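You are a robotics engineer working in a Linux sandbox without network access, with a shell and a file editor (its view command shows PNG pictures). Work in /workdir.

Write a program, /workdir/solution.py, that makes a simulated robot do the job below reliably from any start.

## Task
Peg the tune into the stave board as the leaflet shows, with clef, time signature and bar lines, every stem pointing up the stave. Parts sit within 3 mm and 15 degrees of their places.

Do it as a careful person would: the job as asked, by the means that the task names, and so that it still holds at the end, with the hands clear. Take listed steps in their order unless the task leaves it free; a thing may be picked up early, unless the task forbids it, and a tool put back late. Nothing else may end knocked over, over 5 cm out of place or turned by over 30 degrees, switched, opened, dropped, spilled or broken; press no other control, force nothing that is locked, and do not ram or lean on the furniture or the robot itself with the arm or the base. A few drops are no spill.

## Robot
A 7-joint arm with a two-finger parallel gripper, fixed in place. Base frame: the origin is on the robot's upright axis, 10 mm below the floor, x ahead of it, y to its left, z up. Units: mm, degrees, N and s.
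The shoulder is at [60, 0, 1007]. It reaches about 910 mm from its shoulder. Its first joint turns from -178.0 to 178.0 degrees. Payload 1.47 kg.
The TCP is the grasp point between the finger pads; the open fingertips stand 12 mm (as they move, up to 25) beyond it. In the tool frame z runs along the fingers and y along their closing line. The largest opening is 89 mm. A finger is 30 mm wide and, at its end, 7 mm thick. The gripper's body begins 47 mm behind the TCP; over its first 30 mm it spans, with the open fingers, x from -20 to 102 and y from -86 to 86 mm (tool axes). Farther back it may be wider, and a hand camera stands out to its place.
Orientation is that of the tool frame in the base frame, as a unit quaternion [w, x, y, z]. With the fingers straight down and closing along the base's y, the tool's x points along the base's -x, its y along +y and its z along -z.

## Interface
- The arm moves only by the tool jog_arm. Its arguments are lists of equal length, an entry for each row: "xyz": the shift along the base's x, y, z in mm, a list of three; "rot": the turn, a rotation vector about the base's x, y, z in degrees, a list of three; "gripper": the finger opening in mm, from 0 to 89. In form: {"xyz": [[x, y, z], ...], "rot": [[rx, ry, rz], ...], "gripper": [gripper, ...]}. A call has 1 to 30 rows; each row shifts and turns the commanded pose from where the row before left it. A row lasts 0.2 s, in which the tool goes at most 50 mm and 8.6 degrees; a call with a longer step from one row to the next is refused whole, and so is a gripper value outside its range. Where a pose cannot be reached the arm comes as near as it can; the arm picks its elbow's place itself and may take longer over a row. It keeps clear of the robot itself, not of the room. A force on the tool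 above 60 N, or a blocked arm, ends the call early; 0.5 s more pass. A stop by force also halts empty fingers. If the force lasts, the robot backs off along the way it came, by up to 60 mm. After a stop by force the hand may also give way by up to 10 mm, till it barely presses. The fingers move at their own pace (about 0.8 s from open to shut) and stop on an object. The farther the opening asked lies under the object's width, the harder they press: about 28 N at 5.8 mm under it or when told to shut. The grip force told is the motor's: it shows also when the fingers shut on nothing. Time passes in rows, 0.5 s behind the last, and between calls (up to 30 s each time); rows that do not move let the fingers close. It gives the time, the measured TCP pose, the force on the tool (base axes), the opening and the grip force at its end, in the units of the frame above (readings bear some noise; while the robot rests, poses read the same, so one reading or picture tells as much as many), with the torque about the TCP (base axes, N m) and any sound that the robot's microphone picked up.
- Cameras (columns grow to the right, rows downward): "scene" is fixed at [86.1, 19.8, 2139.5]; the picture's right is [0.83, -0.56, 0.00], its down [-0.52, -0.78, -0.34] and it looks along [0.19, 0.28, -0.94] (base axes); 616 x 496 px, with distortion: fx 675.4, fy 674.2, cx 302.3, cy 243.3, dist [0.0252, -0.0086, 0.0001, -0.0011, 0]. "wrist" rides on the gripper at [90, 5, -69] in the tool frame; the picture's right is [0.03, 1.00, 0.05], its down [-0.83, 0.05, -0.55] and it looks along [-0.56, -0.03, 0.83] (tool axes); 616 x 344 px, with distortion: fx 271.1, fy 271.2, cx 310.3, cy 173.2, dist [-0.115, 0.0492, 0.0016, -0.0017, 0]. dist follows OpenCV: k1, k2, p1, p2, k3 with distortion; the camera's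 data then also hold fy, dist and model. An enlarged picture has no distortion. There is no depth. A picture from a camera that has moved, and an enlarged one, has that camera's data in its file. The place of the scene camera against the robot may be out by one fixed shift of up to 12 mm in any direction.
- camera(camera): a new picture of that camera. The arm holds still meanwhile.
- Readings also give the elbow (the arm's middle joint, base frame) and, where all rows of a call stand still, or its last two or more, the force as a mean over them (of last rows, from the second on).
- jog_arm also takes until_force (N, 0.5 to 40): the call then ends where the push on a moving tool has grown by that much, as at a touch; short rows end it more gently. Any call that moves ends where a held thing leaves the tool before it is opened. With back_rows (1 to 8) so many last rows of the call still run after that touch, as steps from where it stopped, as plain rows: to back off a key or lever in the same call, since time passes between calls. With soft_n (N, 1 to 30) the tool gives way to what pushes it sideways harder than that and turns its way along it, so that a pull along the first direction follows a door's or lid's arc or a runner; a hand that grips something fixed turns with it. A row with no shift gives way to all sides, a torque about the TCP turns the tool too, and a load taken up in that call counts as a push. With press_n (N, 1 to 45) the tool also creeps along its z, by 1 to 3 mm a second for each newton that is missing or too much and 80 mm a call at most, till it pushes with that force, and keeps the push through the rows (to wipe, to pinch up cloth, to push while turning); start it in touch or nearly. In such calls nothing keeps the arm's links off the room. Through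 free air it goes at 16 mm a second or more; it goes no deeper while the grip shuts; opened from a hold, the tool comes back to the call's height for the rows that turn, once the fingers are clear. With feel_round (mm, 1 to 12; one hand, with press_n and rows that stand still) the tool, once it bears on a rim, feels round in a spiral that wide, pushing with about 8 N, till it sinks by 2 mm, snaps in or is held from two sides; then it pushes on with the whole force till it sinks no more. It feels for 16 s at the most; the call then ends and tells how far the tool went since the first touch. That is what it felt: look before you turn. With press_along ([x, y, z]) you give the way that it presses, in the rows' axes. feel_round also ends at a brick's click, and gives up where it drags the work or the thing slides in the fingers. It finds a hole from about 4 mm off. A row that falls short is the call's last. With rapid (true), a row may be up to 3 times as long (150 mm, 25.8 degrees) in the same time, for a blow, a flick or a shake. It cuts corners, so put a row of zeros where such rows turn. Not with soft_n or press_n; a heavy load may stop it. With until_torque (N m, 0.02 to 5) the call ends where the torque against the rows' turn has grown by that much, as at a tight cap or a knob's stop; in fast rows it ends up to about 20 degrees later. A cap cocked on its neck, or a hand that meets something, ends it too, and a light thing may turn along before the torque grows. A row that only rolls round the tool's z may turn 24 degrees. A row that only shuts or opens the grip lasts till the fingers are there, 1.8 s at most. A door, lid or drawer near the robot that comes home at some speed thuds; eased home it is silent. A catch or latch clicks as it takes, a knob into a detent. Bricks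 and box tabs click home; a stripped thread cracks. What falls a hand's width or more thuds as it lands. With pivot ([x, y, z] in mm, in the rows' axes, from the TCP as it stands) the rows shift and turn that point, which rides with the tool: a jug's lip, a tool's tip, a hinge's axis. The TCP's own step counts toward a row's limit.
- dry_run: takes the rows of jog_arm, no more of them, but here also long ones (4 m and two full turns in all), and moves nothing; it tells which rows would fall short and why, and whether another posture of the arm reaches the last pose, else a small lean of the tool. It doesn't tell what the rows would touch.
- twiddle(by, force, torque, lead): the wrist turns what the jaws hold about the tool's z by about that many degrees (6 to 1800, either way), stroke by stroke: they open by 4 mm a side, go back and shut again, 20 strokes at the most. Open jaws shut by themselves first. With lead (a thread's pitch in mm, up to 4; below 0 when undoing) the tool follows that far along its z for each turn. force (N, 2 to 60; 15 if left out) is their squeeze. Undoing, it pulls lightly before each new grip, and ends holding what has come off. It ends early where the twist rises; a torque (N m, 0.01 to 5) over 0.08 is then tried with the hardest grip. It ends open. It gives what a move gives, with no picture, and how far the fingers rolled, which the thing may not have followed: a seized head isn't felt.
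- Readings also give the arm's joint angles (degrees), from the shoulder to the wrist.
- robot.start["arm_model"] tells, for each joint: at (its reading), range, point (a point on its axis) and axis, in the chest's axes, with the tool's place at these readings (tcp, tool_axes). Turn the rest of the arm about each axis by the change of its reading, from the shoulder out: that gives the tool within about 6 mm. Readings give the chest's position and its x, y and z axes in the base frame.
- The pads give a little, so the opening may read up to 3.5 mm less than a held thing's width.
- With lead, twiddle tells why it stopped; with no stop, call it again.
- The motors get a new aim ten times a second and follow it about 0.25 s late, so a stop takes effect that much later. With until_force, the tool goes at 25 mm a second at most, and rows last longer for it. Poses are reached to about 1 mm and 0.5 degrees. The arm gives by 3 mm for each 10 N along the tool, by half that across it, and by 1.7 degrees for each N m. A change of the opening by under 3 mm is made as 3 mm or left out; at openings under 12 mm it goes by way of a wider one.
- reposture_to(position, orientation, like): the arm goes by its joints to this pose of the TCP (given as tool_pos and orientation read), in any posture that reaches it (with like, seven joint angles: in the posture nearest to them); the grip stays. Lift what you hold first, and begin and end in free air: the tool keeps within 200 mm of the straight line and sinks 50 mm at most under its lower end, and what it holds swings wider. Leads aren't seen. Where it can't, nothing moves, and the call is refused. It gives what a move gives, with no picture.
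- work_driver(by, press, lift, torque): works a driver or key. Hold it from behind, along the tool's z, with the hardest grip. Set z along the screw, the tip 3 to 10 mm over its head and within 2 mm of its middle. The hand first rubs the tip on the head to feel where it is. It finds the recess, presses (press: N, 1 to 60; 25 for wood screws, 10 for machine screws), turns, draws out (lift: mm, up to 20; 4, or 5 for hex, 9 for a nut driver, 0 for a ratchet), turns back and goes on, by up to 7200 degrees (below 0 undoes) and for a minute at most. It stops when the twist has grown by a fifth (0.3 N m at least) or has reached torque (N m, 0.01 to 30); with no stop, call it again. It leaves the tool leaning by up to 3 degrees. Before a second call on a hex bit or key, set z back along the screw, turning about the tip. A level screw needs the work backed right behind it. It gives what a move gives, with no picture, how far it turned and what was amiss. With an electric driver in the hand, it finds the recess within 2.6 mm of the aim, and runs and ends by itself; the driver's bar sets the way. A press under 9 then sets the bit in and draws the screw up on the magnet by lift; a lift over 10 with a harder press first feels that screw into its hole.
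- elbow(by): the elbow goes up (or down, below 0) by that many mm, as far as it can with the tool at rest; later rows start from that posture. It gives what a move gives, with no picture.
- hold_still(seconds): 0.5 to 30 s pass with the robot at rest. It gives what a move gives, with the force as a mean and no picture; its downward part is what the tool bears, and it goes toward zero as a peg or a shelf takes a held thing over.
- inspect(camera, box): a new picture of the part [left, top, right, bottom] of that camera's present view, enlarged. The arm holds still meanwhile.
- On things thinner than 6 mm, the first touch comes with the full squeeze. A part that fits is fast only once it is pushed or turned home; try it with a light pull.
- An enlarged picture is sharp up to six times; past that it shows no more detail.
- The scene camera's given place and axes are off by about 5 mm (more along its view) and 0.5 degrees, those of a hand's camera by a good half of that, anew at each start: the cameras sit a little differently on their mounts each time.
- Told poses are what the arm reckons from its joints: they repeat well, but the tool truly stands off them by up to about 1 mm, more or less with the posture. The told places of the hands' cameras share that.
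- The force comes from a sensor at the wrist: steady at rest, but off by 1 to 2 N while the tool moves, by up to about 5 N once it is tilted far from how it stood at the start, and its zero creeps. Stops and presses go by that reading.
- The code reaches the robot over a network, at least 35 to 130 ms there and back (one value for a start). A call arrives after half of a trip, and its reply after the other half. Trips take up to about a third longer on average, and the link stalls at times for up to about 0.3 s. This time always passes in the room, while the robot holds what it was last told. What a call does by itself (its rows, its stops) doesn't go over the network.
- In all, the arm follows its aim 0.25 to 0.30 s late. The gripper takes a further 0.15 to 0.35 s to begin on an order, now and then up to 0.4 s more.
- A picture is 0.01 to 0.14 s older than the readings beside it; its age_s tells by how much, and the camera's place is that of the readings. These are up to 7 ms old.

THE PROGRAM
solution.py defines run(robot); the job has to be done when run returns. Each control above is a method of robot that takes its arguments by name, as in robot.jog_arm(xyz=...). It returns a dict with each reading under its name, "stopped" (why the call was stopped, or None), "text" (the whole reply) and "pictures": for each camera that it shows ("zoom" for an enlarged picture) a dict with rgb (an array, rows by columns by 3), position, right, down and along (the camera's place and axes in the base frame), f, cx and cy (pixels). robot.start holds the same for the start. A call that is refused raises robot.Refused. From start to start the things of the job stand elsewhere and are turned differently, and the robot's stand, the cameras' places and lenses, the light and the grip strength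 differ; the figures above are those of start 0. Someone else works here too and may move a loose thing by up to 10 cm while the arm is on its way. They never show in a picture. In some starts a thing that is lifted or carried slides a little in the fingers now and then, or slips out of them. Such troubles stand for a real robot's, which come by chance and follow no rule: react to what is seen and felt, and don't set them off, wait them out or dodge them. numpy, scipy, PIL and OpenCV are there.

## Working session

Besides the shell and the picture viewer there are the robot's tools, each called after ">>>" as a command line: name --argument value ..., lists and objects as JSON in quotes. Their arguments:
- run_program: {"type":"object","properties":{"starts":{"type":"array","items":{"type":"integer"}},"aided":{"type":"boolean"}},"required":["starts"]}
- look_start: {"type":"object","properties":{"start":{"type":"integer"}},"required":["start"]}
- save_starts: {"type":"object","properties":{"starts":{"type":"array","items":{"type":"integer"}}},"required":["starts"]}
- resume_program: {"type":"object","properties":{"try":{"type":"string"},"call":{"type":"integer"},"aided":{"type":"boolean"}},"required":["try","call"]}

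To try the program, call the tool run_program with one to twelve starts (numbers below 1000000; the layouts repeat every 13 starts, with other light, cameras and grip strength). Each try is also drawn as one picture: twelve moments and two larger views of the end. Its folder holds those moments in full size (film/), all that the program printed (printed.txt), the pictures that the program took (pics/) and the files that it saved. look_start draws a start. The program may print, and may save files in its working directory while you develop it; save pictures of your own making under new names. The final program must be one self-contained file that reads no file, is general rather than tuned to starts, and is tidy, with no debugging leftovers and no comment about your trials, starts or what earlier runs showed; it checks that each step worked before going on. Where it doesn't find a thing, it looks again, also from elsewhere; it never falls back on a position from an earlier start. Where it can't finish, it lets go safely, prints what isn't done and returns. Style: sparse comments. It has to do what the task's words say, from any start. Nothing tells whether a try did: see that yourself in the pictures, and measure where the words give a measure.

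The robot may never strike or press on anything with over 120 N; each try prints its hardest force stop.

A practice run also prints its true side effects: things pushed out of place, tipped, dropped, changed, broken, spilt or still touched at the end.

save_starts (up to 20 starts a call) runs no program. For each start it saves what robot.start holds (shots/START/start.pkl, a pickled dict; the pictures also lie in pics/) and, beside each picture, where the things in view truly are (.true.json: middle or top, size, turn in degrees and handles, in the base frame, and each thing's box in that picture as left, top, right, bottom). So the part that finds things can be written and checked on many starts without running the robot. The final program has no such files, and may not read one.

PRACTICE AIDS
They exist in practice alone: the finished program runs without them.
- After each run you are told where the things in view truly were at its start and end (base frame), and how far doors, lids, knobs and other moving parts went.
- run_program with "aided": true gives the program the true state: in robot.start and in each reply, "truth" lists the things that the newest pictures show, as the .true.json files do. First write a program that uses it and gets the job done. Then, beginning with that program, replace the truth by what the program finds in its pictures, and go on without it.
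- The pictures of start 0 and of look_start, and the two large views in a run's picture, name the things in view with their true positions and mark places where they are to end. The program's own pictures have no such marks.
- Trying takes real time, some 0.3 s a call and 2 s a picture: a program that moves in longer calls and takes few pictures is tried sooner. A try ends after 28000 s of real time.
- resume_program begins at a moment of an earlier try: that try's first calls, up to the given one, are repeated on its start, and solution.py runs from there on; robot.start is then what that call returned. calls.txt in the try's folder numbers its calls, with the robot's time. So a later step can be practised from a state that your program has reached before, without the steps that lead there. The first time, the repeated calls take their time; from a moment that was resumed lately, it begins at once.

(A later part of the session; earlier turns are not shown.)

View /workdir/tmp/ends_0.png

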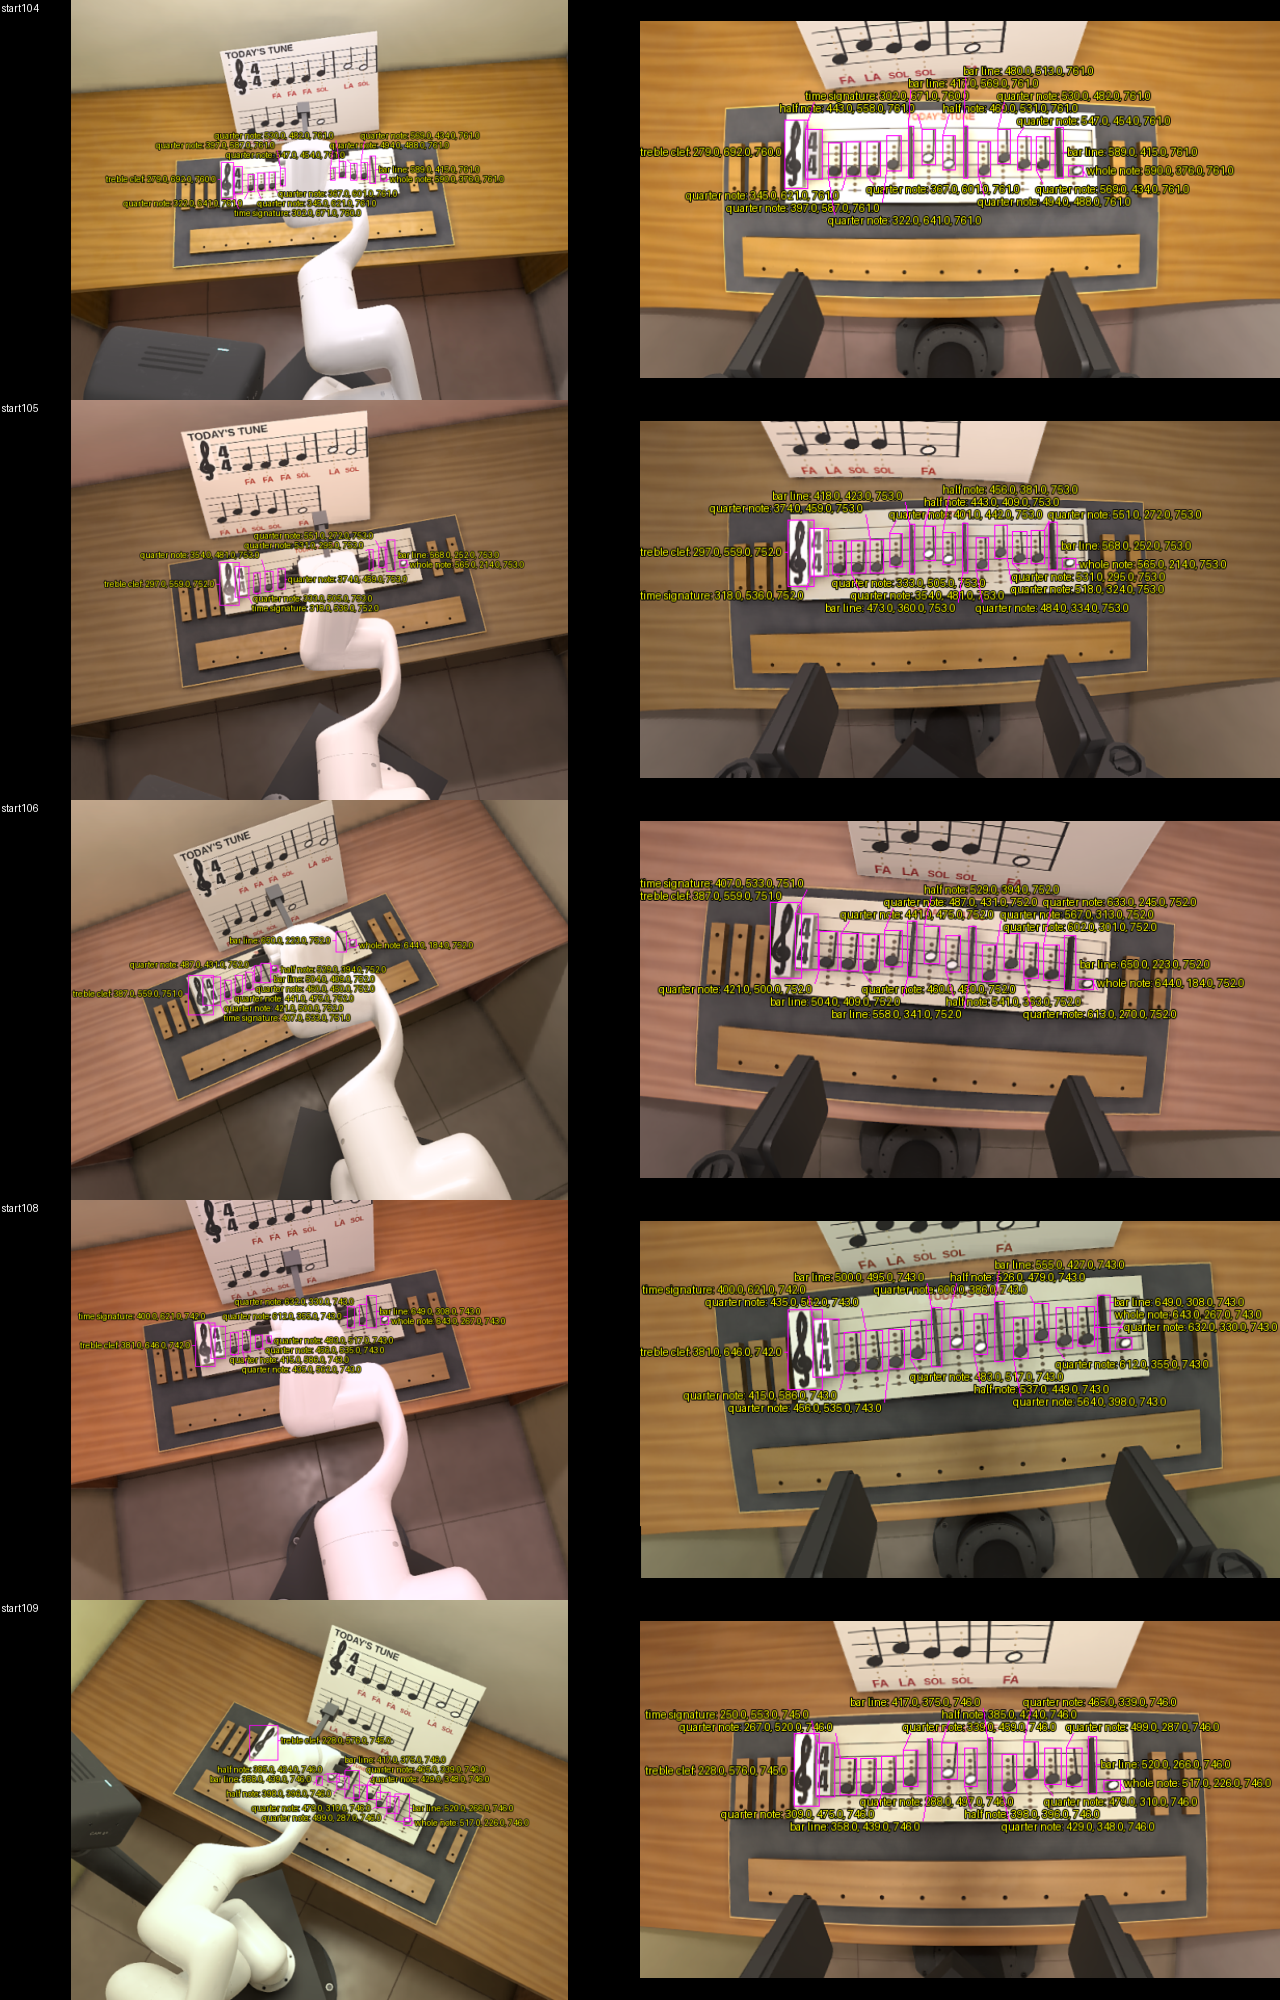

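View /workdir/tmp/ends_1.png

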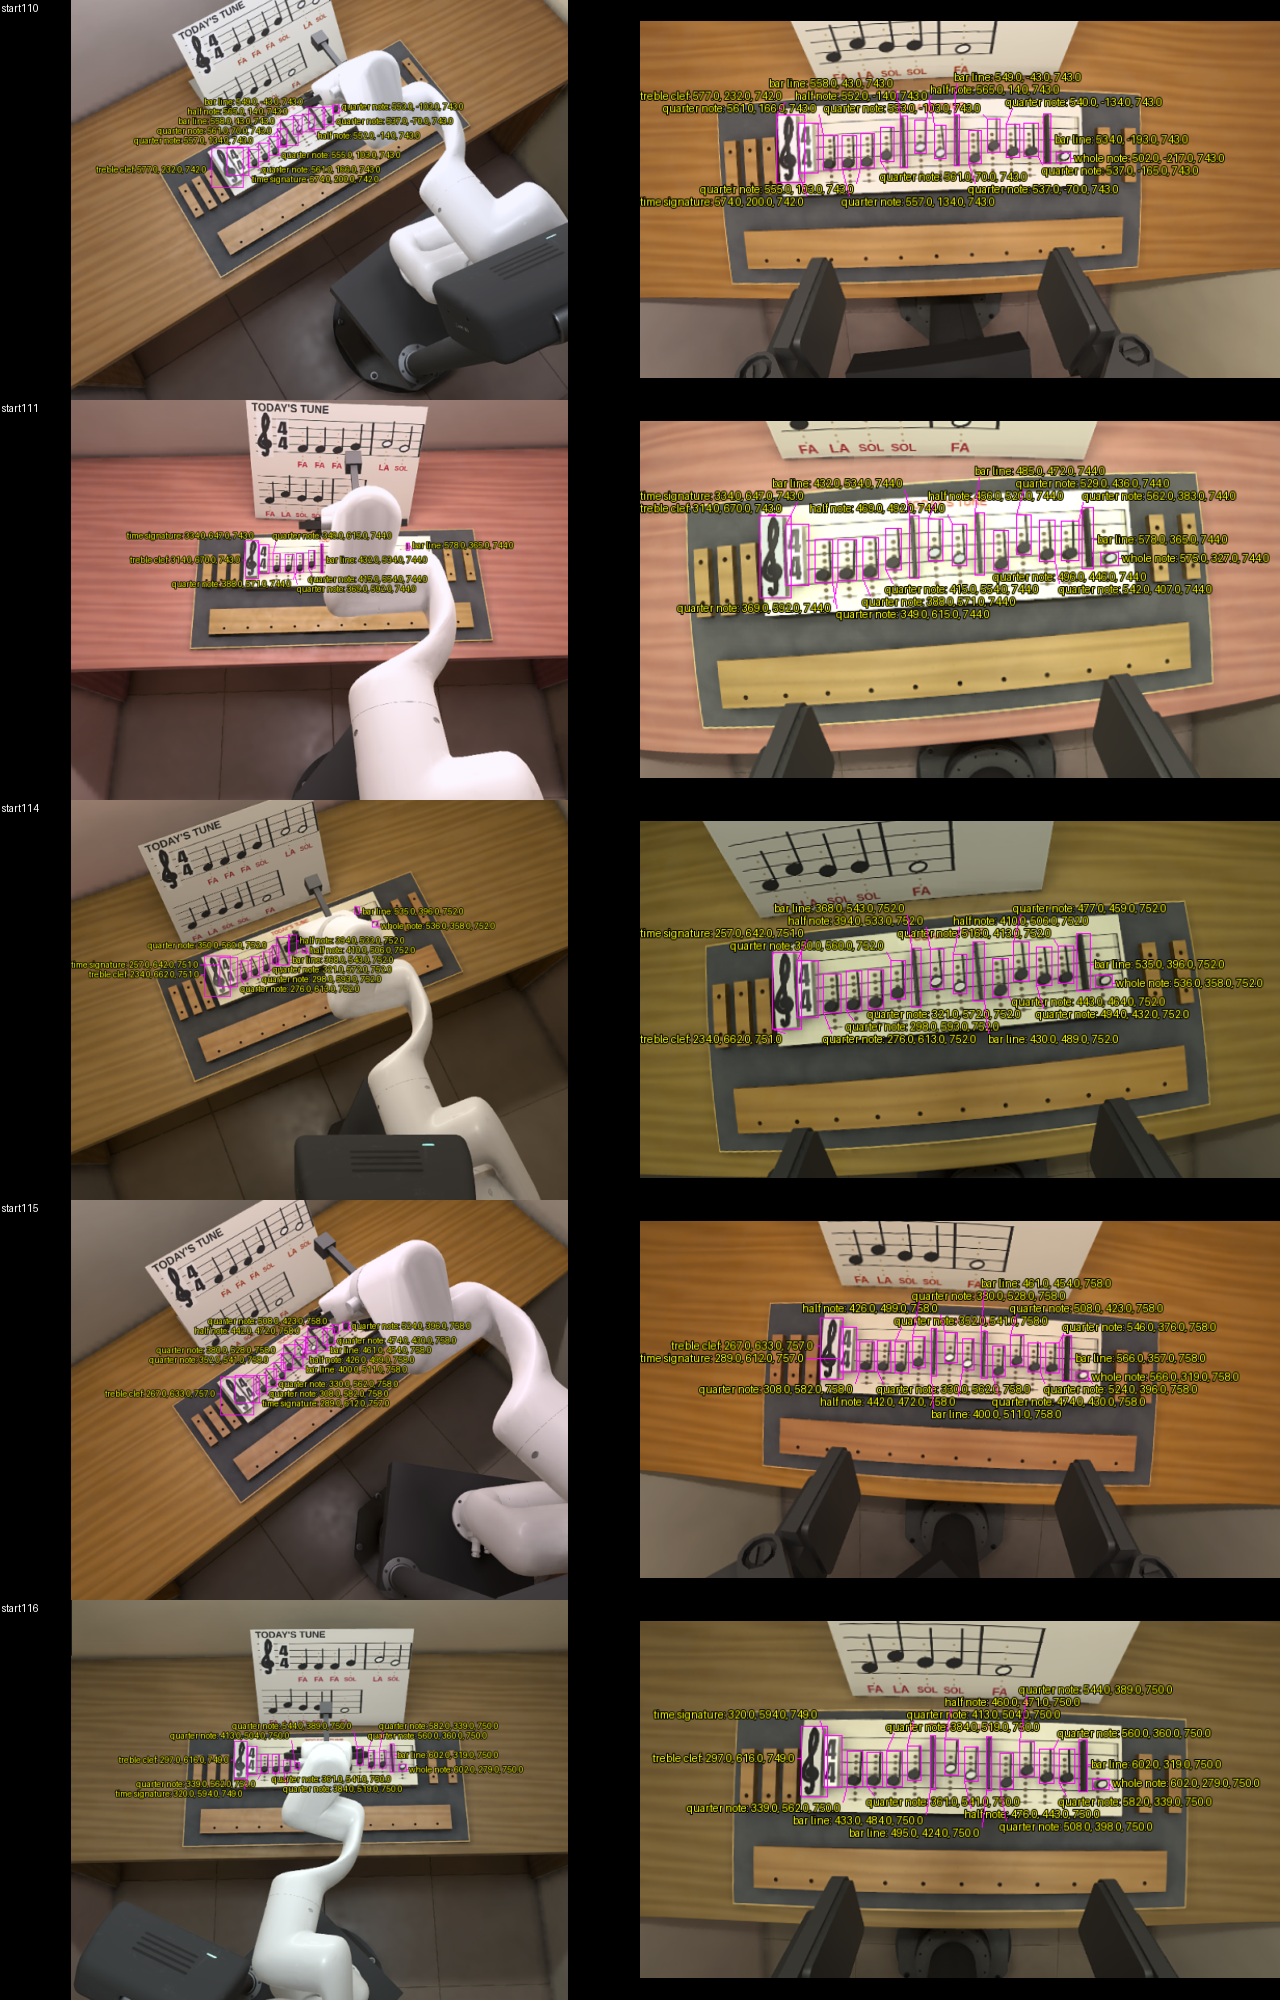

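```bash
cd /workdir && cat src/*.py | cmp - solution.py && echo same; grep -nE "open\(|pickle|truth|imwrite|imread|\.save\(|np\.load|TODO|debug" solution.py; grep -nE "^(import|from) " solution.py; grep -n "print(" solution.py; grep -n "#" solution.py | cut -c1-170
```

```text
same
6:import contextlib
7:import copy
8:import itertools
9:from collections import Counter
11:import cv2
12:import numpy as np
13:from scipy import ndimage
14:from scipy.optimize import least_squares, minimize
15:from scipy.spatial.transform import Rotation
1922:            print(f'Another go at a {NAMES[part.shape.kind]}: {trouble}.')
1969:        print('The tune is pegged in.')
1971:        print(f'Stopped: {trouble}. Not pegged in:', ', '.join(slot.name for slot in job.open_slots) or 'the tune')
17:# The kit's shape at nominal size. Its true size, place and height are measured at run time.
42:# ---------------------------------------------------------------- geometry
215:# ---------------------------------------------------------------- the parts' shapes
307:        # A bar's long edges look like the furniture's, so its ends and pegs tell more.
386:# ---------------------------------------------------------------- fitting parts to pictures
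571:    # A printed block may be the other way round, and a stem may be fitted to the wrong one of its edges.
603:# ---------------------------------------------------------------- reading the leaflet
658:# ---------------------------------------------------------------- finding the board
796:# ---------------------------------------------------------------- the arm
1028:# ---------------------------------------------------------------- moving and looking
1179:        # A tray of nominal size seems as far from each camera as the true one, divided by the kit's scale.
1250:# ---------------------------------------------------------------- keeping track of the parts
1425:# ---------------------------------------------------------------- choosing grasps
1510:        # The pads may lie along the stem, so the part itself is tested against fingers that stand a little off.
1666:# ---------------------------------------------------------------- moving one part
1807:# ---------------------------------------------------------------- the job
1865:        # From the right, so that a slanting hand has room; the clef needs the room of the time signature.
```

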